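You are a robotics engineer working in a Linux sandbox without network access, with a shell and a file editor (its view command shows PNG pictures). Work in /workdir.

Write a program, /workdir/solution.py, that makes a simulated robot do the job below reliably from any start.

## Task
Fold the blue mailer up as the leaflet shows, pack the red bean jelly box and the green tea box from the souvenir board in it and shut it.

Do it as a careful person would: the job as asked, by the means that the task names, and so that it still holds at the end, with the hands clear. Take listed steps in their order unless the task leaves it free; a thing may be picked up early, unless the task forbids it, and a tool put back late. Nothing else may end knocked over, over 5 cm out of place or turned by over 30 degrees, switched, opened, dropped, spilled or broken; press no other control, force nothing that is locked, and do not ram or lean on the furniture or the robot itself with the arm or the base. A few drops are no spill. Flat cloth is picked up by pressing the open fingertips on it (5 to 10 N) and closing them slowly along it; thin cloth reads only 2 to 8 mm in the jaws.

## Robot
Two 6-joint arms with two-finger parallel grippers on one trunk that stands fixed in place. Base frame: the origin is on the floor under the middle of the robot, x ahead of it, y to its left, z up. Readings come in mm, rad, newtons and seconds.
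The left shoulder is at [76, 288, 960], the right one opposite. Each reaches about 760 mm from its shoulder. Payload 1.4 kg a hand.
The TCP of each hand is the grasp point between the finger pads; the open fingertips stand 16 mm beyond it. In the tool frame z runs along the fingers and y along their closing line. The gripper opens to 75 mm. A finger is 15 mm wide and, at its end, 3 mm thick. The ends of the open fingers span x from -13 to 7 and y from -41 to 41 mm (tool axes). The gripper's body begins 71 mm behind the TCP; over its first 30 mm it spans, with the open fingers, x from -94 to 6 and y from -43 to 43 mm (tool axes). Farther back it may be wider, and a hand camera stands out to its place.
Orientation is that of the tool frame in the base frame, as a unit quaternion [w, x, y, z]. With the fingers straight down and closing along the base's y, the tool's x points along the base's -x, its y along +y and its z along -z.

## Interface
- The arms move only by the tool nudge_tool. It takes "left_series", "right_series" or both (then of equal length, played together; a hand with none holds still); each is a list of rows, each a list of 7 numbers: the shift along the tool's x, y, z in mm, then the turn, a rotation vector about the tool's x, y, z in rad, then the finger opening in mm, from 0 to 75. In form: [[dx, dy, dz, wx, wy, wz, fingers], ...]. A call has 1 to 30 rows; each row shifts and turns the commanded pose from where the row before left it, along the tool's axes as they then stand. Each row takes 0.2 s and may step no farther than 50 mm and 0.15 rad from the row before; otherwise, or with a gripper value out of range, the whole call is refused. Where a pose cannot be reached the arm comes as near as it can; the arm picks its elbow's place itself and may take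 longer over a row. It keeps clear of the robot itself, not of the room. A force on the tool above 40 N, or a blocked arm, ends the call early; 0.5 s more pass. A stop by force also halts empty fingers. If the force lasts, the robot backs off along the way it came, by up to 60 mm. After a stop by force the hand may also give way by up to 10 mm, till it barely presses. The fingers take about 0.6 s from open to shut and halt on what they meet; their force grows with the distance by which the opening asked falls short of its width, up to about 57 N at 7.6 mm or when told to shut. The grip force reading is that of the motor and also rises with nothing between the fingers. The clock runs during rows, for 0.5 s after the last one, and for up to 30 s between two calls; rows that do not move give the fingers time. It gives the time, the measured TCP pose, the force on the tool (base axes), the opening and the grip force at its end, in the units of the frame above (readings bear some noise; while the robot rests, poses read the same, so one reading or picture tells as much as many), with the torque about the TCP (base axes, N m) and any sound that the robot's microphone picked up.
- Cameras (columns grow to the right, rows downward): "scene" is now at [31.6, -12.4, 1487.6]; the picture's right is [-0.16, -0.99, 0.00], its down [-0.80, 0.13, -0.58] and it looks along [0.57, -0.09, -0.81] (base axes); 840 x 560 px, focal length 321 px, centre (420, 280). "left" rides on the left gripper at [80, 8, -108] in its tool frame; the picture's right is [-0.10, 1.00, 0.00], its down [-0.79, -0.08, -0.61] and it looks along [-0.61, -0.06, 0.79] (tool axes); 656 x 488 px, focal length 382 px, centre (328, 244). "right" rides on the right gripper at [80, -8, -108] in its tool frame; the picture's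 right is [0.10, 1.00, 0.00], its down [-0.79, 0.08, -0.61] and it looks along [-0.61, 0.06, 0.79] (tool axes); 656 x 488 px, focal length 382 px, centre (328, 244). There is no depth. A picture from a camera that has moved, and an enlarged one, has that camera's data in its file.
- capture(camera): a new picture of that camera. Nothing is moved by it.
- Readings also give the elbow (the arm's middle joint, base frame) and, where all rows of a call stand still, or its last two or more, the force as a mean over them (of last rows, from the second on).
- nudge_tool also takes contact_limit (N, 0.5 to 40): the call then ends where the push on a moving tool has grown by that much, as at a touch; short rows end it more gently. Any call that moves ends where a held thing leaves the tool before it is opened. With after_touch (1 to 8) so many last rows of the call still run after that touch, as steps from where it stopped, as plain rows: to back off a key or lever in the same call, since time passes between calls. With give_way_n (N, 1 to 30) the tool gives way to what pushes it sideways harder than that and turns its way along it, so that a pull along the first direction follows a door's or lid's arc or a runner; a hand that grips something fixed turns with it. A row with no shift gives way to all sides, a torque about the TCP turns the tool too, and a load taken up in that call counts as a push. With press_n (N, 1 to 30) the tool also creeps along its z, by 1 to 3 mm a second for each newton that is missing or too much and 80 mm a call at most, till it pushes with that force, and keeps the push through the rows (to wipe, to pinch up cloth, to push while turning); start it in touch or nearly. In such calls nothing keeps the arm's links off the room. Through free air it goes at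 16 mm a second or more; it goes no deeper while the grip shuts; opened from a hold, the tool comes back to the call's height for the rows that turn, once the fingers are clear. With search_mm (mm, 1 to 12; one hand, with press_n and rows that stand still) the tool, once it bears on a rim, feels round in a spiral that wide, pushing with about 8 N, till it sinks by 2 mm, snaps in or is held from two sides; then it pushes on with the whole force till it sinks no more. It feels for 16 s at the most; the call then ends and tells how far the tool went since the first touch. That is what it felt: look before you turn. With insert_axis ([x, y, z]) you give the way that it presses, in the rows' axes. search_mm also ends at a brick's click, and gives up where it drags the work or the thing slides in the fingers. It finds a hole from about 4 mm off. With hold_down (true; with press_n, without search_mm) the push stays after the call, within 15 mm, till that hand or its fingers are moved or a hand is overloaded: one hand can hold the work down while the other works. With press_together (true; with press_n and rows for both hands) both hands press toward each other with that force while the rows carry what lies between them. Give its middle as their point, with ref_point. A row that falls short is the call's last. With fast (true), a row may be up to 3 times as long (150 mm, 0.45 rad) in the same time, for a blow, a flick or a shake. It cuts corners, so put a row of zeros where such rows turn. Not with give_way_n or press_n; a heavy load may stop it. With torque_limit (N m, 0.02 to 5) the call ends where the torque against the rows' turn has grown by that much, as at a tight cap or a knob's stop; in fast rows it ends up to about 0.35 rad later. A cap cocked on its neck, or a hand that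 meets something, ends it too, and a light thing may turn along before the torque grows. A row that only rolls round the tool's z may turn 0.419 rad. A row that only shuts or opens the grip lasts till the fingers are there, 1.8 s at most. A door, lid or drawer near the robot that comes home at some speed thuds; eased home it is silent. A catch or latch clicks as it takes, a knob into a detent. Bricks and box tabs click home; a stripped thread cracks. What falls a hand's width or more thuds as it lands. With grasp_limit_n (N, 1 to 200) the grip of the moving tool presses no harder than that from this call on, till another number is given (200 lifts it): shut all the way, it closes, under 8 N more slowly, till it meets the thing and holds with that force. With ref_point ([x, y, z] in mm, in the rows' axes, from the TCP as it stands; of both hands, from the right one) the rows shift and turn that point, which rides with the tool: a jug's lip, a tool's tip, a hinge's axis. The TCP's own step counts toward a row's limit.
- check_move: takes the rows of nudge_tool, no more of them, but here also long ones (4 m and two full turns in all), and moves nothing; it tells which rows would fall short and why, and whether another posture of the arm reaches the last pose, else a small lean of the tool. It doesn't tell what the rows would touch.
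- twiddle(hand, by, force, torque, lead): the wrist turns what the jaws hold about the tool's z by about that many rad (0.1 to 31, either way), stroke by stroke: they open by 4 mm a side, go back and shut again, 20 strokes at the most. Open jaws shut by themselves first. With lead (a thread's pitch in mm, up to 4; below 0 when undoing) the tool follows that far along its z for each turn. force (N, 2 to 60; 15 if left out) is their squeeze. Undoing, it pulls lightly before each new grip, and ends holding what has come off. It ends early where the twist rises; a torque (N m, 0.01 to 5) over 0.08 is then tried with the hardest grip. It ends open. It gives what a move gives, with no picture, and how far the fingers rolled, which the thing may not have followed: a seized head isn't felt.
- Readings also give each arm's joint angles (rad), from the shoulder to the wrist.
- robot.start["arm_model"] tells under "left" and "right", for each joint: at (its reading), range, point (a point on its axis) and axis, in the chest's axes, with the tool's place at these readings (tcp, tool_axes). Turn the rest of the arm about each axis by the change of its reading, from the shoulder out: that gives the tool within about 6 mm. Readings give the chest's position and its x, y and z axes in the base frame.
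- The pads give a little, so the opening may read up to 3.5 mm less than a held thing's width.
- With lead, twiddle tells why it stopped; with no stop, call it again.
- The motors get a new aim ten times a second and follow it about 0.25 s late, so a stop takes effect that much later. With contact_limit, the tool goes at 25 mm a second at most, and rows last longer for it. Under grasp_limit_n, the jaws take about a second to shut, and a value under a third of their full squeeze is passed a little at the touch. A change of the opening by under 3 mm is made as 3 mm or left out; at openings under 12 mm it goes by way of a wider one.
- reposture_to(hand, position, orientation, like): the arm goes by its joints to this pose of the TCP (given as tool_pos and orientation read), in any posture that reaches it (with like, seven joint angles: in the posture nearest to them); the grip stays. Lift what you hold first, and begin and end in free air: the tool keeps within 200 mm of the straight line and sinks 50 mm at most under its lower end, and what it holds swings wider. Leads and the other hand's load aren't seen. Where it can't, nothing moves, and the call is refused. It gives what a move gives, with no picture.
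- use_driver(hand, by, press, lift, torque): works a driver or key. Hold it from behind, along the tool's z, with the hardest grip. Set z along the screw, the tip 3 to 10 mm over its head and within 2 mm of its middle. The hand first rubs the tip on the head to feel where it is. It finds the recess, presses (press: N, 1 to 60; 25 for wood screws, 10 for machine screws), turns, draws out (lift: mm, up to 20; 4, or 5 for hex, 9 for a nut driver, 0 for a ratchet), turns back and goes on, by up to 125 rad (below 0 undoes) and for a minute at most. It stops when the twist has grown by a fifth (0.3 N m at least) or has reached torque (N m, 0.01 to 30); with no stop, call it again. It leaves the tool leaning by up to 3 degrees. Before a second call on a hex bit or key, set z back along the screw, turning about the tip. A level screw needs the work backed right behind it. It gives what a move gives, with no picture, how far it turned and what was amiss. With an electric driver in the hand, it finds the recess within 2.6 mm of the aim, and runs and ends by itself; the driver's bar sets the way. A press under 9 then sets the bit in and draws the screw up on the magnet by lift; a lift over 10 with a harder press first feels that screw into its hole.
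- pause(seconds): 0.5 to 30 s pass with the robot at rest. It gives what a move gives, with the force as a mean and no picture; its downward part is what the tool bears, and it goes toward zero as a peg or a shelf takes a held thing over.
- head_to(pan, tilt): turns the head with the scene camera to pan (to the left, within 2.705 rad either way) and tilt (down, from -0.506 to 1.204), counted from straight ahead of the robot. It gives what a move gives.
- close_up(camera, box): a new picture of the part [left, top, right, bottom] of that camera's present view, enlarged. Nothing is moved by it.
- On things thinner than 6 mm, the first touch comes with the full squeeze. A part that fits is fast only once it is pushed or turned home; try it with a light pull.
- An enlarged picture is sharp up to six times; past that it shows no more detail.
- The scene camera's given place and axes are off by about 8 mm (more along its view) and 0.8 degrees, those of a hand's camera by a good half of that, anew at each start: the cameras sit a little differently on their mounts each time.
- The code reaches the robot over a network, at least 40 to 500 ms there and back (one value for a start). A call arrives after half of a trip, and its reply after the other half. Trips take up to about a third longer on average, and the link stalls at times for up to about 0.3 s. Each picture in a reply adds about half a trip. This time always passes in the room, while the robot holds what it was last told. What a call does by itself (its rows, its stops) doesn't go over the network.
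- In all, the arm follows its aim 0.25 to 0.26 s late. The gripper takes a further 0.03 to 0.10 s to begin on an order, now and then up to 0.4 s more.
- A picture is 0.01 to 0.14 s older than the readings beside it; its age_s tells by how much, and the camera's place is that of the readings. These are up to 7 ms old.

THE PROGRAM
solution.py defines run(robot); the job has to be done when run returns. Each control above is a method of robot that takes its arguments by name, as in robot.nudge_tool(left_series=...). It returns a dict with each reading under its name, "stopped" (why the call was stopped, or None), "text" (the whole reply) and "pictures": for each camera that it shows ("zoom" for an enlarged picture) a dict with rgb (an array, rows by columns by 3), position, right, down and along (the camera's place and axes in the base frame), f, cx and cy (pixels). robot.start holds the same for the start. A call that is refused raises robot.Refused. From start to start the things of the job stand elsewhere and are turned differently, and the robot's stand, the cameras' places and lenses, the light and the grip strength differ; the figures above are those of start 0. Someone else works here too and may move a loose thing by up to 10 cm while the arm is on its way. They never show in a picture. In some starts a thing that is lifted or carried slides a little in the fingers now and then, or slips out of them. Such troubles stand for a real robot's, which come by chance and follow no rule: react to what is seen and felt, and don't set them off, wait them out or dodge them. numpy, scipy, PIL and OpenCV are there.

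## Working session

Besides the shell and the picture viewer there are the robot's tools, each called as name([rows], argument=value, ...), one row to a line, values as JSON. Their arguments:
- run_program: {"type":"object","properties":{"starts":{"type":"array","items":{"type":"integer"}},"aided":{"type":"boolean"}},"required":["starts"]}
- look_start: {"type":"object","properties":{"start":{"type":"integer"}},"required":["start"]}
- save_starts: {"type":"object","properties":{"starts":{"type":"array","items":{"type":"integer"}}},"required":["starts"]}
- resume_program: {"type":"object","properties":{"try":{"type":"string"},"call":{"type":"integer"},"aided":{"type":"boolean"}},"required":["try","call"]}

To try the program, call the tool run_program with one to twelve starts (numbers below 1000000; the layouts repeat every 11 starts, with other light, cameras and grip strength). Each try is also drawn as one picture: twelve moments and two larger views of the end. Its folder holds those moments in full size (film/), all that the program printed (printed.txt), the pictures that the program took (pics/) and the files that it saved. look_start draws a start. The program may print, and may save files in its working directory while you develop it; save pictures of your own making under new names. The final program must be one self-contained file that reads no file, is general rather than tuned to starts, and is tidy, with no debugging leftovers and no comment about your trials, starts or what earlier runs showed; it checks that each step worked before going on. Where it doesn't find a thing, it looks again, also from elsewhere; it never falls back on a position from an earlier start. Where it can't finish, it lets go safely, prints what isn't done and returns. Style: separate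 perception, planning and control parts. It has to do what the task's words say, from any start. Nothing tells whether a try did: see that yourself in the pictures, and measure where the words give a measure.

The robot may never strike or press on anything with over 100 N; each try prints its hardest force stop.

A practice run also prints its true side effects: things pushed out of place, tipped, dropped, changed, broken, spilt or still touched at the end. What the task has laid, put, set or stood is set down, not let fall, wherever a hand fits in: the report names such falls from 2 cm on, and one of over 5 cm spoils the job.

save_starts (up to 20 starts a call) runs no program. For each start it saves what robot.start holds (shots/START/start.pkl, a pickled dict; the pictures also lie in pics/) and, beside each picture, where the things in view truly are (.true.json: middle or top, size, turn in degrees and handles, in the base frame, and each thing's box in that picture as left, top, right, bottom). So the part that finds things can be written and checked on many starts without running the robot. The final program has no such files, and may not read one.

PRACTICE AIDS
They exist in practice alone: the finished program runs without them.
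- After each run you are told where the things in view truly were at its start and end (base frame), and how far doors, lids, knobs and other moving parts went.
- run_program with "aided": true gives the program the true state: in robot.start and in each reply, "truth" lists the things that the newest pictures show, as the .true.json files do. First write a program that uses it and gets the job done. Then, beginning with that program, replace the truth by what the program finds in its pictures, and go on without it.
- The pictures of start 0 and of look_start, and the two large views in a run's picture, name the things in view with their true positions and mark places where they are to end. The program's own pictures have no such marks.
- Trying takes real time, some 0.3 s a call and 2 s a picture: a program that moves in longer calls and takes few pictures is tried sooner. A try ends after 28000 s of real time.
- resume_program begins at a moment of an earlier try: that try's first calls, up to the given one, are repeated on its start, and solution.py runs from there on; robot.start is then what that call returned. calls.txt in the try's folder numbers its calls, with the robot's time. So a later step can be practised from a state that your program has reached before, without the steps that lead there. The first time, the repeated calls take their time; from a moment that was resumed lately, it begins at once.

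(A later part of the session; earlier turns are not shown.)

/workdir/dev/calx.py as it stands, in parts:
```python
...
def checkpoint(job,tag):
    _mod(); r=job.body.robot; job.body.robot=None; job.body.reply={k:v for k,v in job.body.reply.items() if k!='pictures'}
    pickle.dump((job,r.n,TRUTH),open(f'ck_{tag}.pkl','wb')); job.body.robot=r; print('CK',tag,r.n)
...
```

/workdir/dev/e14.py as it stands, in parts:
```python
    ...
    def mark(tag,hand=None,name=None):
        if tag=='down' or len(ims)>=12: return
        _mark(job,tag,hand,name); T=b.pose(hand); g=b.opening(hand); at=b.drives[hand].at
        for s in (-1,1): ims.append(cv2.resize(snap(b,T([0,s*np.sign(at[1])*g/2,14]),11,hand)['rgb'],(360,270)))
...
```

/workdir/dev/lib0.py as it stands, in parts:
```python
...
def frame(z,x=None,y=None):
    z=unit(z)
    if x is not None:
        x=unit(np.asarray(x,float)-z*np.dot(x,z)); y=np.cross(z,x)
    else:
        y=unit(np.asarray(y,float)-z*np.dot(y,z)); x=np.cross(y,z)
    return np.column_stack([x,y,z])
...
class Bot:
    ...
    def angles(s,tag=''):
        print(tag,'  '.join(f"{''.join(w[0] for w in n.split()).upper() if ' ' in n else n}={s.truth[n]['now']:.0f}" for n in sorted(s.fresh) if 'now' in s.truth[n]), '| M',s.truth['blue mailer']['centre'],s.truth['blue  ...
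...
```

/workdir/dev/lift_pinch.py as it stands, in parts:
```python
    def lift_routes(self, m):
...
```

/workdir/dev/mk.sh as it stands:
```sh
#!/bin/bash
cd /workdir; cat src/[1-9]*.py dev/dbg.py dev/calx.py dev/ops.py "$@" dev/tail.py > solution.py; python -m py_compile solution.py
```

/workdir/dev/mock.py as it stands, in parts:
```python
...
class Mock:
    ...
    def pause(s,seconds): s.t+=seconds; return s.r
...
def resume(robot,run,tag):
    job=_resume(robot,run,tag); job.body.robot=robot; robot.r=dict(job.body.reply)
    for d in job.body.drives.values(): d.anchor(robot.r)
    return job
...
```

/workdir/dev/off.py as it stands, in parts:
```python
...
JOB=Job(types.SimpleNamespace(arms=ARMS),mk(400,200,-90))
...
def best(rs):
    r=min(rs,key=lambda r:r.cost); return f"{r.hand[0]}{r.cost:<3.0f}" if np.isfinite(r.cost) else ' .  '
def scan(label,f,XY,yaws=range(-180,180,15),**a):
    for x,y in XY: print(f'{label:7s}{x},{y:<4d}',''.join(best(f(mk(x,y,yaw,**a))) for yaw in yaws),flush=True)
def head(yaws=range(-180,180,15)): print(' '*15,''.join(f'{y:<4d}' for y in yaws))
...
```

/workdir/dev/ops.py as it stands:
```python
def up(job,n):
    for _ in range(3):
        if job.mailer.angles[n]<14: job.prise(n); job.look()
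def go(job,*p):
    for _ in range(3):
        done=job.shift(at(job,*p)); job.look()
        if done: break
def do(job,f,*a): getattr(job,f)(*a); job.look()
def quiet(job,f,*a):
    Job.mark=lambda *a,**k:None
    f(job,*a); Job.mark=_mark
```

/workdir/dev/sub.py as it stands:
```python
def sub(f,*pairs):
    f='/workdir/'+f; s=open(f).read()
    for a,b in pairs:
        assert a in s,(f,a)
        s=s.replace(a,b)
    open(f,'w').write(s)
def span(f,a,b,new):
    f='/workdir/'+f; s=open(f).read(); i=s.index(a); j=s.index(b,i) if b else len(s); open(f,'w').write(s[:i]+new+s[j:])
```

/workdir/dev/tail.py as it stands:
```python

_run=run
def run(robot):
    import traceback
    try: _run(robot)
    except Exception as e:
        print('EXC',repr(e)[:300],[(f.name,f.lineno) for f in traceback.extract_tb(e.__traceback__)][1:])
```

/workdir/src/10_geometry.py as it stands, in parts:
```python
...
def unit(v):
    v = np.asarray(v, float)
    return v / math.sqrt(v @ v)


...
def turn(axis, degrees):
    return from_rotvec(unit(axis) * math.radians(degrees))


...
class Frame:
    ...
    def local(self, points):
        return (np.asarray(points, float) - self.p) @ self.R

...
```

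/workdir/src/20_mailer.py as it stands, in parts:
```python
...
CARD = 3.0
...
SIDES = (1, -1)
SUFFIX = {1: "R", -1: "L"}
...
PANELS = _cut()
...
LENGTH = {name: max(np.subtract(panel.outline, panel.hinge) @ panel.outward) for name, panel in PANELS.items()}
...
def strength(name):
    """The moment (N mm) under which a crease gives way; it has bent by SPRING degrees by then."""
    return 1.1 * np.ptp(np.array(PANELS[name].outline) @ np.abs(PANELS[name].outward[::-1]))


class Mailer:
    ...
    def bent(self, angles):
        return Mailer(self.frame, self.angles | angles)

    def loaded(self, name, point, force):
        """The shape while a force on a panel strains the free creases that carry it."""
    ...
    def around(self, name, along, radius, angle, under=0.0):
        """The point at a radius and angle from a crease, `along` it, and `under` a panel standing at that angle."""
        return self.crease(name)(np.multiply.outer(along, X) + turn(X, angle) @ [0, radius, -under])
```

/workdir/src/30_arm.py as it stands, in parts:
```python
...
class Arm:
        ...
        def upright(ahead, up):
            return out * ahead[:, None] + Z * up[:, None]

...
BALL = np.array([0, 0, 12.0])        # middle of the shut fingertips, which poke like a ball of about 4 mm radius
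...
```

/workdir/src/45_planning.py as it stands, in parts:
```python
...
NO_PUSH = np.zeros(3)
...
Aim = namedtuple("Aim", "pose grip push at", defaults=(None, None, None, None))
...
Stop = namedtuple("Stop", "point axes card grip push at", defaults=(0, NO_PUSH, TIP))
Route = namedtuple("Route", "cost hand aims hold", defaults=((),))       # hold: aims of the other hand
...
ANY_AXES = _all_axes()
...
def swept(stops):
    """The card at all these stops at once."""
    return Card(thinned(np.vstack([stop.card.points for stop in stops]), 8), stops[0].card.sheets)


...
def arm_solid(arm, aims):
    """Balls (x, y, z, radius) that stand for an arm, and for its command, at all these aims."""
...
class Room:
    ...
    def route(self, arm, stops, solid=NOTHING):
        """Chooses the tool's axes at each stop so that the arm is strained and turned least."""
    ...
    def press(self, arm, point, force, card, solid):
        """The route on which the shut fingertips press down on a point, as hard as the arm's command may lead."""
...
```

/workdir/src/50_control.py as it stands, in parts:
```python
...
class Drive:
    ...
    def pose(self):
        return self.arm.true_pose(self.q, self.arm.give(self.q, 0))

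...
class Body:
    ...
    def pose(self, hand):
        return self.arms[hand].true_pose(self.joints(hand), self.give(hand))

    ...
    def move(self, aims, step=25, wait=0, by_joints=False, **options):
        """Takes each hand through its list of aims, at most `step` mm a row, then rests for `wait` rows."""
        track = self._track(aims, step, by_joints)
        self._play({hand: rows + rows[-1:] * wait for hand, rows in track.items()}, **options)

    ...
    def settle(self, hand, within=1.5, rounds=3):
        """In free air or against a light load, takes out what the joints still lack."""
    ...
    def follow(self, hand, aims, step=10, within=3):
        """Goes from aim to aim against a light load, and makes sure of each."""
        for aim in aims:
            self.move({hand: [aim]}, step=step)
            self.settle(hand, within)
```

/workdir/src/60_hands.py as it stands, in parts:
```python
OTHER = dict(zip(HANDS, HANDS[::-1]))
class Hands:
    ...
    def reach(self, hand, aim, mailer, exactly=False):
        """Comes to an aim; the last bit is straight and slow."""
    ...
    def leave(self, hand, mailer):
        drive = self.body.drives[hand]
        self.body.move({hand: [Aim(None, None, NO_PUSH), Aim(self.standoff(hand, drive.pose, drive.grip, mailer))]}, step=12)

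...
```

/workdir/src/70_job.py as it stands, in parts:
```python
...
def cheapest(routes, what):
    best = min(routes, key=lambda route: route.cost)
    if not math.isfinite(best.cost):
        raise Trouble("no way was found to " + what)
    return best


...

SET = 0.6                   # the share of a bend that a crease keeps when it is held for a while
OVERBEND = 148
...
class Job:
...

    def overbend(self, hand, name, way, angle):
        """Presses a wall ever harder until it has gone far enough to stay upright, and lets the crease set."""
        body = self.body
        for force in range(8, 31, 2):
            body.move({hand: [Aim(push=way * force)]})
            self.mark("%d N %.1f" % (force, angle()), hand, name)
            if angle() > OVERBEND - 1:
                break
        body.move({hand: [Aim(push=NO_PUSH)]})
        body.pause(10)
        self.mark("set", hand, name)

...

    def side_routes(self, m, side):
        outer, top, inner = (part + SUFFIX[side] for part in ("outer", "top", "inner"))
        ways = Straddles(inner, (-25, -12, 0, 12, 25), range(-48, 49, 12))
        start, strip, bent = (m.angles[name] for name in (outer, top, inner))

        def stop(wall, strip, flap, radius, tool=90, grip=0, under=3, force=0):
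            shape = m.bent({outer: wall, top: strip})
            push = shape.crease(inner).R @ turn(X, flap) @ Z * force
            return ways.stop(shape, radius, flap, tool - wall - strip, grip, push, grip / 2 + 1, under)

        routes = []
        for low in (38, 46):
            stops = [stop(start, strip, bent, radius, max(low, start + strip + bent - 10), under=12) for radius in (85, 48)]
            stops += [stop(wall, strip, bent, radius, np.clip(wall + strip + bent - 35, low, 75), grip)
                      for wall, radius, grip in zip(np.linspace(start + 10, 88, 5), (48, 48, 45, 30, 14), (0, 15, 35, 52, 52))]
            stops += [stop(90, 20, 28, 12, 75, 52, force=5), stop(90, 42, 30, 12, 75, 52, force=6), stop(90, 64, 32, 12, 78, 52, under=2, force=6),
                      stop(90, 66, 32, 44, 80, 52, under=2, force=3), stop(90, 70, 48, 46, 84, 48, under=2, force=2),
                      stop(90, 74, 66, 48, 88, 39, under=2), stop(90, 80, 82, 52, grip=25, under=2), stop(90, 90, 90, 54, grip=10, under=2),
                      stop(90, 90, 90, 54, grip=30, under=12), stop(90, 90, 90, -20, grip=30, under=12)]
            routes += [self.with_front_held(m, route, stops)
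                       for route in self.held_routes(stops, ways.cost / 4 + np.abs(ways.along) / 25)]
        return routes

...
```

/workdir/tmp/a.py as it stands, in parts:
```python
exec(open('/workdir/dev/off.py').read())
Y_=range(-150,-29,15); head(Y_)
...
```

```bash
cd /workdir; python - <<'EOF'
exec(open('/workdir/dev/sub.py').read())
span('src/70_job.py','    def overbend','    def side_routes','''    def lift_routes(self, m, top=90):
        now, routes = m.angles["back"], []
        for side in SIDES:
            if now + m.angles["wing" + SUFFIX[side]] > 14:
                stops = behind_wing(m, side, [(now, 72, 13), (now, 46, 9)]
                                    + [(now + (top - now) * share, r, 5) for share, r in ((0.11, 38), (0.28, 24), (0.5, 14), (0.75, 10), (1, 10))]
                                    + [(0.8 * top, 10, 7), (SET * top, 20, 12), (SET * top, 70, 20)])
                routes += self.poke_routes(m, stops, [(x, 0) for x in (-50, 0, 50)], 24)
        return routes

    def lift_lid(self):
        """A fingertip goes under one of the lid's wings and raises the lid with the back wall."""
        m, body = self.mailer, self.body
        hand, aims = self.begin(self.lift_routes(m), "lift the lid")
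        body.follow(hand, aims[1:4], within=4)
        self.mark("under", hand, "back")
        body.follow(hand, aims[4:-3], within=6)
        self.mark("up", hand, "back")
        body.pause(6)
        body.move({hand: aims[-3:]}, step=15)
        self.end(hand, m.bent({"back": 50}))

    def wall_routes(self, m, name):
        now, crease = m.angles[name], m.crease(name)
        routes = []
        for side in SIDES:
            if name == "front":
                x = 45 * side
                stops = [poke(m, name, x, angle, LENGTH[name], 0, 3 * (off < 6), crease.R @ [0, off, -16])
                         for angle, off in ((now, 25), (now + 5, 5), (now / 2 + 45, 5), (85, 5))]
                stops += [poke(m, name, x, angle, 51, 5, 4) for angle in (105, 124)]
                away = [(100, 60, 8), (88, 80, 20)]
            else:
                x = 76 * side
                stops = behind_wing(m, side, [(now, 72, 16), (now, 10, 12)] + [(angle, -4, 5) for angle in np.linspace(now + 8, 125, 4)])
                stops += [poke(m, name, x, 132, 90, 5, 2)]
                away = [(100, 55, 8), (88, 55, 16)]
            stops += [poke(m, name, x, OVERBEND, 55, 5, 4)] + [poke(m, name, x, *place) for place in [(120, 55, 8)] + away]
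            routes += self.poke_routes(m, stops, [m.frame.local(crease([x, -90, 0]))[:2] for x in (-145, -115, -70, 0, 70, 115, 145)], 24)
        return routes

    def fold_wall(self, name):
        """A fingertip pushes a raised wall over from behind, ever harder, until it has gone far enough to stay upright."""
        m, body = self.mailer, self.body
        hand, aims = self.begin(self.wall_routes(m, name), "fold the %s wall" % name)
        held = body.pose(OTHER[hand])(BALL)
        body.follow(hand, aims[1:3], within=4)
        body.move({hand: aims[3:-3]}, step=15)
        for force in range(8, 31, 2):
            body.move({hand: [Aim(push=unit(unit(aims[-4].push) - Z) * force)]})
            _, y, z = m.crease(name).local(body.pose(hand)(BALL) - (body.pose(OTHER[hand])(BALL) - held) * [1, 1, 0])
            angle = math.degrees(math.atan2(z, y) + 5 / math.hypot(y, z))
            self.mark("%d N %.1f" % (force, angle), hand, name)
            if angle > OVERBEND - 1:
                break
        body.move({hand: [Aim(push=NO_PUSH)]})
        body.pause(10)
        body.move({hand: aims[-3:]}, step=15)
        self.end(hand, m.bent({name: SET * OVERBEND}))

    def with_holder(self, m, route, stops, spots, force=18):
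        """Adds the other hand, pressing on one of the spots, to a route."""
        if not math.isfinite(route.cost):
            return route
        solid, card = arm_solid(self.body.arms[route.hand], route.aims), swept(stops)
        hold = min((self.room.press(self.body.arms[OTHER[route.hand]], m.frame([*spot, CARD + 4]), force, card, solid) for spot in spots),
                   key=lambda hold: hold.cost)
        return route._replace(cost=route.cost + hold.cost, hold=hold.aims)

    def poke_routes(self, m, stops, spots, force=18):
        return [self.with_holder(m, self.room.route(arm, stops), stops, spots, force) for arm in self.body.arms.values()]

    def begin(self, routes, what):
        """One hand presses the mailer down, and the other goes to the start of the cheapest route."""
        _, hand, aims, (hold,) = cheapest(routes, what)
        self.hands.reach(OTHER[hand], hold, self.mailer)
        self.hands.reach(hand, aims[0], self.mailer)
        self.body.settle(hand)
        return hand, aims

    def end(self, hand, mailer):
        self.mailer = mailer
        self.hands.leave(hand, mailer)
        self.hands.leave(OTHER[hand], mailer)

    def sweep_routes(self, m, name, to, rest):
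        side, up, now = PANELS[name].outward[0], np.sign(m.crease(name).R[2, 0]), m.angles[name]
        way, r = np.sign(to - now), LENGTH[name] - 12
        along = up * (-10 if name.startswith("wing") else 0)
        stops = [poke(m, name, along, now, radius, way * 14) for radius in (r + 25, r)]
        stops += [poke(m, name, along, angle, r, way * 5, way * strength(name) / r)
                  for angle in np.linspace(now + way * 8, to, 2 + int(abs(to - now) / 25))]
        stops += [poke(m, name, along, angle, r, way * under) for angle, under in (((to + rest) / 2, 8), (rest, 18))]
        return self.poke_routes(m, stops, [(-side * x, 0) for x in (30, 60, 110)])

    def sweep(self, name, to, rest):
        """A fingertip sweeps an ear or a wing round, past the angle at which it is to rest."""
        m, body = self.mailer, self.body
        hand, aims = self.begin(self.sweep_routes(m, name, to, rest), "fold the flap " + name)
        body.follow(hand, aims[1:-2], within=3.5)
        self.mark("in", hand, name)
        body.pause(10)
        body.move({hand: aims[-2:]}, step=10)
        self.end(hand, m.bent({name: rest}))

''')
sub('src/70_job.py',('SET = 0.6','''def poke(mailer, name, along, angle, radius, under=5.0, force=0.0, shift=NO_PUSH):
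    """The stop at which the shut fingertips push a panel, which stands at an angle, square to its face."""
    shape = mailer.bent({name: angle})
    push = shape.crease(name).R @ turn(X, angle) @ Z * force
    shape = shape.loaded(name, shape.around(name, along, radius, angle), push)
    return Stop(shape.around(name, along, radius, angle, under) + shift, ANY_AXES, shape.card(), 0, push, BALL)


def behind_wing(mailer, side, places):
    """Stops behind a wing of the lid, for places of: the back wall's angle, radius on the wing, distance from it."""
    wing = "wing" + SUFFIX[side]
    stops = []
    for angle, radius, under in places:
        shape = mailer.bent({"back": angle})
        point = shape.around(wing, -side * 10, radius, mailer.angles[wing] * (radius > 0), under)
        stops.append(Stop(point, ANY_AXES, shape.card(), 0, shape.panels["lid"].R[:, 2] * 1.5 * (under < 6), BALL))
    return stops


SET = 0.6'''),('''    best = min(routes, key=lambda route: route.cost)
''','''    best = min(routes, key=lambda route: route.cost, default=Route(math.inf, None, []))
'''))
sub('dev/off.py',("r=min(rs,key=lambda r:r.cost); return","r=min(rs,key=lambda r:r.cost,default=Route(math.inf,'x',[])); return"))
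EOF
cat > tmp/t.py <<'EOF'
exec(open('/workdir/dev/off.py').read())
Ys=range(-150,-14,15); head(Ys); I=dict(innerL=17,innerR=17); XY=[(400,205),(400,280)]
for w in ('wingL','wingR'):
  scan('lift',lambda m:JOB.lift_routes(m),XY,Ys,front=30,**I,**{w:22})
scan('back',lambda m:JOB.wall_routes(m,'back'),XY,Ys,front=30,back=50,**I,**{w:22})
EOF
export OMP_NUM_THREADS=1 OPENBLAS_NUM_THREADS=1; time python tmp/t.py
cat > dev/e23.py <<'EOF'
def run(robot):
    job=resume(robot,'036','p'); job.look(); quiet(job,go,390,205,-100); checkpoint(job,'b')
    do(job,'lift_lid')
    assert job.mailer.angles['back']>30
    do(job,'fold_wall','back')
    assert job.mailer.angles['back']>75
    do(job,'fold_wall','front'); checkpoint(job,'c')
    for n in ('wingL','wingR'): do(job,'sweep',n,-8,0)
    for n in ('bearL','bearR','fearL','fearR'): do(job,'sweep',n,148,89)
    checkpoint(job,'d')
EOF
dev/mk.sh dev/e23.py; python dev/mock.py dev/e23.py 10
```

```text
                -150-135-120-105-90 -75 -60 -45 -30 -15 
lift   400,205   .   .   .   .  l29 l10 l2  l1  l0  l2  
lift   400,280   .   .   .   .   .  l23 l8  l2  l1  l2  
lift   400,205  r-0 r-0 r-0 r0  r2   .   .   .   .   .  
lift   400,280  r-0 r-0 r-0 r0  r4   .   .   .   .   .  
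back   400,205  r-0 r-0 r-0 r-0 r0   .  l9  l1  l-0 l13 
back   400,280  r1  r-0 r-0 r-0 r4   .   .  l7  l0   .  
start 10 [move the mailer: l6] EXC Trouble('no way was found to lift the lid') [('run', 3), ('do', 8), ('lift_lid', 182), ('begin', 243), ('cheapest', 33), ('cheapest', 7)]
12 calls 19s cpu 2
real	0m20.107s
user	0m19.887s
sys	0m0.192s
```

```bash
cd /workdir && wc -l src/*.py dev/*.py | tail -80 && cat dev/mk.sh
```

```text
    84 src/10_geometry.py
   136 src/20_mailer.py
   162 src/30_arm.py
   136 src/40_vision.py
   238 src/45_planning.py
   151 src/50_control.py
    44 src/60_hands.py
    58 src/65_eyes.py
   326 src/70_job.py
    42 dev/cal1.py
    23 dev/cal2.py
    32 dev/cal3.py
    61 dev/calx.py
    32 dev/dbg.py
    17 dev/e1.py
    46 dev/e10.py
    56 dev/e11.py
    20 dev/e12.py
     5 dev/e13.py
     9 dev/e14.py
     9 dev/e15.py
    23 dev/e16.py
    20 dev/e17.py
     4 dev/e18.py
    22 dev/e19.py
    26 dev/e2.py
     5 dev/e20.py
     2 dev/e21.py
    21 dev/e22.py
    10 dev/e23.py
    21 dev/e3.py
    22 dev/e4.py
     2 dev/e5.py
    21 dev/e6.py
    22 dev/e7.py
    30 dev/e8.py
    44 dev/e9.py
    19 dev/fr1.py
    83 dev/geo.py
   351 dev/job_ctx5.py
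    12 dev/kp.py
    10 dev/lg.py
   126 dev/lib0.py
    29 dev/lift_pinch.py
    38 dev/mock.py
    11 dev/mont.py
    38 dev/off.py
    11 dev/ops.py
     8 dev/sub.py
     7 dev/tail.py
    21 dev/tip1.py
    12 dev/top.py
    16 dev/util.py
  2774 total
#!/bin/bash
cd /workdir; cat src/[1-9]*.py dev/dbg.py dev/calx.py dev/ops.py "$@" dev/tail.py > solution.py; python -m py_compile solution.py
```

```bash
cd /workdir && cat src/10_geometry.py src/20_mailer.py src/30_arm.py
```

```text
import math
import re
from collections import namedtuple
from functools import lru_cache

import cv2
import numpy as np
from scipy.spatial import cKDTree
from scipy.spatial.transform import Rotation

# ---------------------------------------------------------------------------
# Geometry (millimetres; angles in degrees unless they are joint angles)
# ---------------------------------------------------------------------------
X, Y, Z = np.eye(3)
HANDS = ("left", "right")


class Trouble(Exception):
    """A step cannot be done."""


def unit(v):
    v = np.asarray(v, float)
    return v / math.sqrt(v @ v)


def cross(a, b):
    return np.array([a[1] * b[2] - a[2] * b[1], a[2] * b[0] - a[0] * b[2], a[0] * b[1] - a[1] * b[0]])


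def from_rotvec(v):
    return cv2.Rodrigues(np.asarray(v, float))[0]


def to_rotvec(R):
    return Rotation.from_matrix(R).as_rotvec()


def turn(axis, degrees):
    return from_rotvec(unit(axis) * math.radians(degrees))


def axes_from(z, x=None, y=None):
    """Axes with the given z whose x (or y) is nearest to the given direction."""
    z = unit(z)
    if x is None:
        x = cross(y, z)
    x = unit(x - z * np.dot(x, z))
    return np.column_stack([x, cross(z, x), z])


class Frame:
    """A rigid placement: origin p and axes R."""

    def __init__(self, p=(0, 0, 0), R=np.eye(3)):
        self.p, self.R = np.asarray(p, float), R

    def __call__(self, points):
        return np.asarray(points, float) @ self.R.T + self.p

    def __matmul__(self, other):
        return Frame(self(other.p), self.R @ other.R)

    def local(self, points):
        return (np.asarray(points, float) - self.p) @ self.R

    def inverse(self):
        return Frame(-self.p @ self.R, self.R.T)

    def shifted(self, by):
        return Frame(self.p + by, self.R)

    def turned(self, R, about):
        return Frame(about + R @ (self.p - about), R @ self.R)

    def towards(self, other, share):
        return Frame(self.p + (other.p - self.p) * share, self.R @ from_rotvec(to_rotvec(self.R.T @ other.R) * share))


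def placed(point, R, at):
    """The frame with axes R whose own point `at` lies on `point`."""
    return Frame(np.asarray(point, float) - R @ np.asarray(at, float), R)


# ---------------------------------------------------------------------------
# The mailer's cut. Its frame: origin on the table under the middle of the
# floor panel, y towards the lid. Side +1 is the right one (x > 0).
# ---------------------------------------------------------------------------
CARD = 3.0
SPRING = 13.0
SIDES = (1, -1)
SUFFIX = {1: "R", -1: "L"}
Panel = namedtuple("Panel", "parent hinge outward outline")
Card = namedtuple("Card", "points sheets")          # the mailer as an obstacle: points on it, and its panels' frames


def _cut():
    def mirrored(points):
        return [(-x, y) for x, y in points][::-1]

    corner = [(56 + 22 * math.cos(a), 269 + 22 * math.sin(a)) for a in np.linspace(0, math.pi / 2, 5)]
    notch = [(-11 * math.cos(a), -122 + 11 * math.sin(a)) for a in np.linspace(0, math.pi, 7)]
    ear = [(90.5, 60), (139, 60), (142.7, 64), (142.7, 104), (118, 118), (90.5, 120)]
    wing = [(83, 125), (93, 127), (103, 131.5), (113, 139.5), (124, 151.5), (138.4, 171), (138.4, 206), (83, 225.5)]
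    cut = {
        "floor": Panel(None, (0, 0), (0, 1), [(-93.4, -56.5), (93.4, -56.5), (93.4, 56.5), (-93.4, 56.5)]),
        "front": Panel("floor", (0, -56.5), (0, -1), [(-90.5, -122), *notch, (90.5, -122), (90.5, -56.5), (-90.5, -56.5)]),
        "back": Panel("floor", (0, 56.5), (0, 1), [(-90.5, 56.5), (90.5, 56.5), (90.5, 122), (-90.5, 122)]),
        "lid": Panel("back", (0, 121.5), (0, 1), [(-83, 122), (83, 122), (83, 232.3), (-83, 232.3)]),
        "tuck": Panel("lid", (0, 231), (0, 1), [(-78, 232.3), (78, 232.3), *corner, *mirrored(corner)]),
    }
    for side in SIDES:
        s = SUFFIX[side]
        for name, parent, (x, y), outline in (
                ("fear", "front", (89.7, -84), [(x, -y) for x, y in ear][::-1]),
                ("bear", "back", (89.7, 84), ear),
                ("outer", "floor", (93.4, 0), [(93.4, -58), (159, -58), (159, 58), (93.4, 58)]),
                ("top", "outer" + s, (158.2, 0), [(159, -54.2), (164.9, -54), (164.9, 54), (159, 54.2)]),
                ("inner", "top" + s, (164.9, 0), [(164.9, -54), (228.5, -51.2), (228.5, 51.2), (164.9, 54)]),
                ("wing", "lid", (82, 188), wing)):
            cut[name + s] = Panel(parent, (side * x, y), (side, 0), outline if side > 0 else mirrored(outline))
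    return cut


PANELS = _cut()
NAMES = list(PANELS)
LENGTH = {name: max(np.subtract(panel.outline, panel.hinge) @ panel.outward) for name, panel in PANELS.items()}
SLOTS = [[(side * 86.4 + dx, y + dy) for dx, dy in ((-2.3, -12), (-2.3, 12), (2.3, 12), (2.3, -12))]
         for side in SIDES for y in (30, -30)]


def inside(outline, points):
    a = np.asarray(outline, float)[:, None]
    b = np.roll(a, -1, 0)
    x, y = points[None, :, 0], points[None, :, 1]
    crossing = (b[..., 0] - a[..., 0]) * (y - a[..., 1]) / (b[..., 1] - a[..., 1] + 1e-12) + a[..., 0]
    return (((a[..., 1] > y) != (b[..., 1] > y)) & (x < crossing)).sum(0) % 2 == 1


def _edge_samples(step=5.0):
    """Rows of: panel, x, y, outward normal x, y, whether another panel joins there."""
    rows = []
    for k, (name, panel) in enumerate(PANELS.items()):
        for ring in [panel.outline] + (SLOTS if name == "floor" else []):
            for a, b in zip(np.array(ring), np.roll(ring, -1, 0)):
                count = max(1, round(np.linalg.norm(b - a) / step))
                normal = unit([b[1] - a[1], a[0] - b[0]])
                points = a + np.outer((np.arange(count) + 0.5) / count, b - a)
                joined = np.any([inside(p.outline, points + 0.8 * normal) for p in PANELS.values()], 0)
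                rows += [(k, *p, *normal, j and ring is panel.outline) for p, j in zip(points, joined)]
    return np.array(rows)


EDGES = _edge_samples()


def _surface_samples(step=14.0):
    samples = {}
    for k, (name, panel) in enumerate(PANELS.items()):
        low, high = np.min(panel.outline, 0), np.max(panel.outline, 0)
        grid = np.mgrid[low[0] + step:high[0] - 5:step, low[1] + step:high[1] - 5:step].reshape(2, -1).T
        points = np.vstack([grid[inside(panel.outline, grid)], EDGES[EDGES[:, 0] == k, 1:3][::2]])
        samples[name] = np.c_[points, np.zeros(len(points))]
    return samples


SURFACES = _surface_samples()


def rest_angle(top):
    """Where a crease comes to rest after it has been bent this far."""
    return 0.6 * (top - 13)


def strength(name):
    """The moment (N mm) under which a crease gives way; it has bent by SPRING degrees by then."""
    return 1.1 * np.ptp(np.array(PANELS[name].outline) @ np.abs(PANELS[name].outward[::-1]))


class Mailer:
    """The mailer as it stands: its frame and the angle of each crease (0 is flat)."""

    def __init__(self, frame, angles=None):
        self.frame = frame
        self.angles = {name: 0.0 for name in NAMES[1:]} | (angles or {})
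        self.panels = {"floor": frame @ Frame([0, 0, CARD / 2])}      # a panel's own z is 0 inside the card
        for name in NAMES[1:]:
            parent, hinge, outward, _ = PANELS[name]
            R = turn([outward[1], -outward[0], 0], self.angles[name])
            self.panels[name] = self.panels[parent] @ Frame().turned(R, np.array([*hinge, 0]))

    def bent(self, angles):
        return Mailer(self.frame, self.angles | angles)

    def loaded(self, name, point, force):
        """The shape while a force on a panel strains the free creases that carry it."""
        angles = {}
        while (name := PANELS[name].parent) != "floor":
            crease = self.crease(name)
            if name == "lid" or self.angles["outerL"] < 80 and self.angles["outerR"] < 80:
                angles[name] = self.angles[name] + SPRING * cross(point - crease.p, force) @ crease.R[:, 0] / strength(name)
        return self.bent(angles)

    def moved(self, frame):
        return Mailer(frame, self.angles)

    def card(self, without=()):
        sheets = {name: frame for name, frame in self.panels.items() if name not in without}
        return Card(np.vstack([frame(SURFACES[name]) for name, frame in sheets.items()]), sheets)

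    def crease(self, name):
        """A crease's frame: its panel turns about x, and lies along y while it is flat."""
        parent, hinge, outward, _ = PANELS[name]
        return self.panels[parent] @ Frame([*hinge, 0], axes_from(Z, y=np.array([*outward, 0.0])))

    def around(self, name, along, radius, angle, under=0.0):
        """The point at a radius and angle from a crease, `along` it, and `under` a panel standing at that angle."""
        return self.crease(name)(np.multiply.outer(along, X) + turn(X, angle) @ [0, radius, -under])


# ---------------------------------------------------------------------------
# Arm model
# ---------------------------------------------------------------------------
class Arm:
    """Kinematics of one arm, as read and as it truly stands.

    Joints: azimuth, shoulder, elbow, wrist pitch, wrist yaw, roll (rad).
    """

    LINKS = (20.0, 264.0, 252.3, 73.9)
    FOREARM_BEND = -0.2401
    WRIST_TO_TCP = np.array([44.1, 0, 166.3])
    LOW = np.array([-2.5, -1.53, 0.27, -1.53, -1.53, -2.05])
    HIGH = np.array([2.5, 2.05, 3.05, 1.53, 1.53, 2.05])
    STIFFNESS = np.array([80, 80, 80, 30, 15, 15.0])               # N m / rad
    FRICTION = np.radians([0.22, 0.72, 0.6, 0.42, 0.44, 0.4])      # how far a joint trails its command
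    BACKLASH = np.radians([0.14, 0.02, 0.01, 0.02, 0.02, 0.08])
    FLEX = np.radians([0, 0.06, 0.05, 0.45, 0.7, 0])               # per N m of weight
    # Spread of the errors: joint zeros, foot shift, foot tilt, camera shift, camera turn.
    ERROR_SPREAD = np.r_[np.radians([1, 1.5, 1.5, 3, 2, 2]), 8, 5, 5, np.radians([0.6, 0.8]),
                         5, 4, 6, np.radians([0.4, 0.4, 0.3])]
    # Balls that cover the links, as blends of shoulder, elbow, knuckle, wrist and wrist motor.
    BALLS = np.maximum(0, 1 - np.abs(np.r_[0.3, 0.55, 0.8, np.linspace(1, 2, 6), 2.5, 3, 3.5, 4][:, None] - np.arange(5)))
    UPPER_ARM = slice(0, 4)
    LOWER_ARM = slice(5, None)
    BALL_RADIUS = 35.0

    def __init__(self, hand):
        self.hand = hand
        self.side = 1 if hand == "left" else -1
        self.foot = np.array([60.0, 300 * self.side, 960])
        self.set_errors(np.zeros(len(self.ERROR_SPREAD)))

    def set_errors(self, errors):
        self.errors = errors
        self.misplaced = Frame().turned(from_rotvec([errors[9], errors[10], 0]), self.foot).shifted(errors[6:9])

    def joints(self, reply):
        j, s = reply[self.hand + "_joint angles"], self.side
        return np.array([-s * j[0], j[1], j[3], j[4], s * (j[5] - math.pi / 2), -s * j[6]])

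    def chain(self, q):
        """The tool's frame, and a point on each joint's axis with that axis."""
        out = np.array([math.cos(q[0]), math.sin(q[0]), 0])
        across = np.array([-out[1], out[0], 0])

        def way(angle):
            return math.cos(angle) * Z + math.sin(angle) * out

        pitch = q[1] + q[2] + q[3]
        shoulder = self.foot + self.LINKS[0] * out
        elbow = shoulder + self.LINKS[1] * way(q[1])
        knuckle = elbow + self.LINKS[2] * way(q[1] + q[2] + self.FOREARM_BEND)
        wrist = knuckle + self.LINKS[3] * way(pitch)
        normal = way(pitch - math.pi / 2)
        z = way(pitch) * math.cos(q[4]) + across * math.sin(q[4])
        x = -normal * math.cos(q[5]) - cross(z, normal) * math.sin(q[5])
        R = np.column_stack([x, cross(z, x), z])
        return (Frame(wrist + R @ self.WRIST_TO_TCP, R), np.array([self.foot, shoulder, elbow, knuckle, wrist, wrist]),
                np.array([Z, across, across, across, normal, z]))

    def read_pose(self, q):
        return self.chain(q)[0]

    def postures(self, p, R):
        """For true tool poses: joint readings, their margin to the limits (below 0: out of reach), the balls."""
        l0, l1, l2, l3 = self.LINKS
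        R = self.misplaced.R.T @ R
        w = self.misplaced.local(p) - R @ self.WRIST_TO_TCP - self.foot
        azimuth = np.arctan2(w[:, 1], w[:, 0])
        out = np.c_[np.cos(azimuth), np.sin(azimuth), np.zeros(len(w))]
        x, y, z = R.transpose(2, 0, 1)
        yaw = np.arcsin(np.clip(z[:, 1] * out[:, 0] - z[:, 0] * out[:, 1], -1, 1))
        pitch = (np.arctan2((z * out).sum(1), z[:, 2]) + 0.5) % (2 * math.pi) - 0.5
        r, h = np.hypot(w[:, 0], w[:, 1]) - l0 - l3 * np.sin(pitch), w[:, 2] - l3 * np.cos(pitch)
        span = np.hypot(r, h)
        bend = np.arccos(np.clip((span * span - l1 * l1 - l2 * l2) / (2 * l1 * l2), -1, 1))
        shoulder = np.arctan2(r, h) - np.arctan2(l2 * np.sin(bend), l1 + l2 * np.cos(bend))
        elbow = bend - self.FOREARM_BEND

        def upright(ahead, up):
            return out * ahead[:, None] + Z * up[:, None]

        normal = upright(-np.cos(pitch), np.sin(pitch))
        roll = np.arctan2((normal * y).sum(1), -(normal * x).sum(1))
        q = np.c_[azimuth, shoulder, elbow, pitch - shoulder - elbow, yaw, roll] - self.errors[:6]
        margin = np.minimum(np.minimum(q - self.LOW, self.HIGH - q).min(1), (l1 + l2 - 2 - span) / 60)
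        corners = [l0 * out, upright(l0 + l1 * np.sin(shoulder), l1 * np.cos(shoulder)), upright(l0 + r, h), w, w + 66 * normal]
        return q, margin, self.misplaced(self.foot + self.BALLS @ np.stack(corners, 1))

    def weight_torques(self, q):
        tool, points, axes = self.chain(q)
        masses = ((1, 1.2, (points[1] + points[2]) / 2), (2, 1.0, (points[2] + points[3]) / 2),
                  (3, 0.45, (points[3] + points[4]) / 2), (4, 0.4, points[4]), (5, 0.7, points[4] + 70 * tool.R[:, 2]))
        torques = np.zeros(6)
        for last, kg, centre in masses:
            lever = centre - points
            torques[:last + 1] += (9.81e-3 * kg * (lever[:, 0] * axes[:, 1] - lever[:, 1] * axes[:, 0]))[:last + 1]
        return torques

    def push_torques(self, q, force, at):
        """Joint torques (N m) with which the tool's point `at` exerts this force."""
        tool, points, axes = self.chain(q)
        return np.cross(axes, tool(at) - points) @ force / 1000

    def give(self, q, heading):
        """How far the links stand from the motors' readings; heading is each joint's last way of moving."""
        return self.FLEX * self.weight_torques(q) - self.BACKLASH * heading

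    def true_pose(self, q, give=0):
        return self.misplaced @ self.read_pose(q + self.errors[:6] + give)

    def true_camera(self, q, give, mount):
        e = self.errors
        return self.true_pose(q, give) @ Frame(mount.p + e[11:14], from_rotvec(e[14:17]) @ mount.R)

    def solve(self, pose):
        """Joint readings at which the tool truly stands at a pose, and their margin to the limits."""
        q, margin = (part[0] for part in self.postures(pose.p[None], pose.R[None])[:2])
        return q - self.FLEX * self.weight_torques(q), margin

    def led_pose(self, pose, force, at):
        """Where the command stands while the tool, at this pose, exerts a force."""
        q = self.solve(pose)[0]
        return self.true_pose(q + self.push_torques(q, force, at) / self.STIFFNESS)


# The gripper in the tool's frame. Sections of a finger: distance from its tip, least x, thickness.
TIP = np.array([0, 0, 16.0])
BALL = np.array([0, 0, 12.0])        # middle of the shut fingertips, which poke like a ball of about 4 mm radius
FINGER = np.array([(0, -6, 2.5), (30, -33, 7.5), (58, -58, 20), (74, -94, 29), (87, -94, 29)])
FINGER_EDGE = 6.5
FINGER_LINES = np.array([(x, side, z) for side in SIDES for x, z in ((3, 13), (3, -60), (-3, 13), (-66, -58))], float)
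BLOCKS = np.array([[(-94, -47, -100), (7, 47, -71)], [(-74, -30, -195), (-14, 30, -100)],
                   [(-14, -12, -135), (70, 12, -105)], [(66, -22, -140), (100, 22, -102)]], float)


def hand_hulls(opening):
    """Corners of the gripper's convex pieces."""
    fingers = [np.array([(x, side * (opening / 2 + y), TIP[2] - back) for back, least, thick in pair
                         for y in (0, thick) for x in (least, FINGER_EDGE)])
               for side in SIDES for pair in zip(FINGER, FINGER[1:])]
    return fingers + [np.array([(x, y, z) for z in block[:, 2] for y in block[:, 1] for x in block[:, 0]])
                      for block in BLOCKS]


def hand_distance(points, opening):
    """About how far points (in the tool's frame) lie outside the gripper."""
    def outside(*excess):
        return np.sqrt(sum(np.maximum(e, 0) ** 2 for e in excess)) + np.minimum(np.maximum.reduce(excess), 0)

    x, y, z = points[..., 0], np.abs(points[..., 1]), points[..., 2]
    back, across = TIP[2] - z, y - opening / 2
    least, thick = (np.interp(back, FINGER[:, 0], FINGER[:, k]) for k in (1, 2))
    distance = outside(np.maximum(x - FINGER_EDGE, 0.74 * (least - x)), np.maximum(-across, across - thick),
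                       np.maximum(-back, back - FINGER[-1, 0]))
    for low, high in BLOCKS:
        distance = np.minimum(distance, outside(np.maximum(low[0] - x, x - high[0]), y - high[1],
                                                np.maximum(low[2] - z, z - high[2])))
    return distance
```

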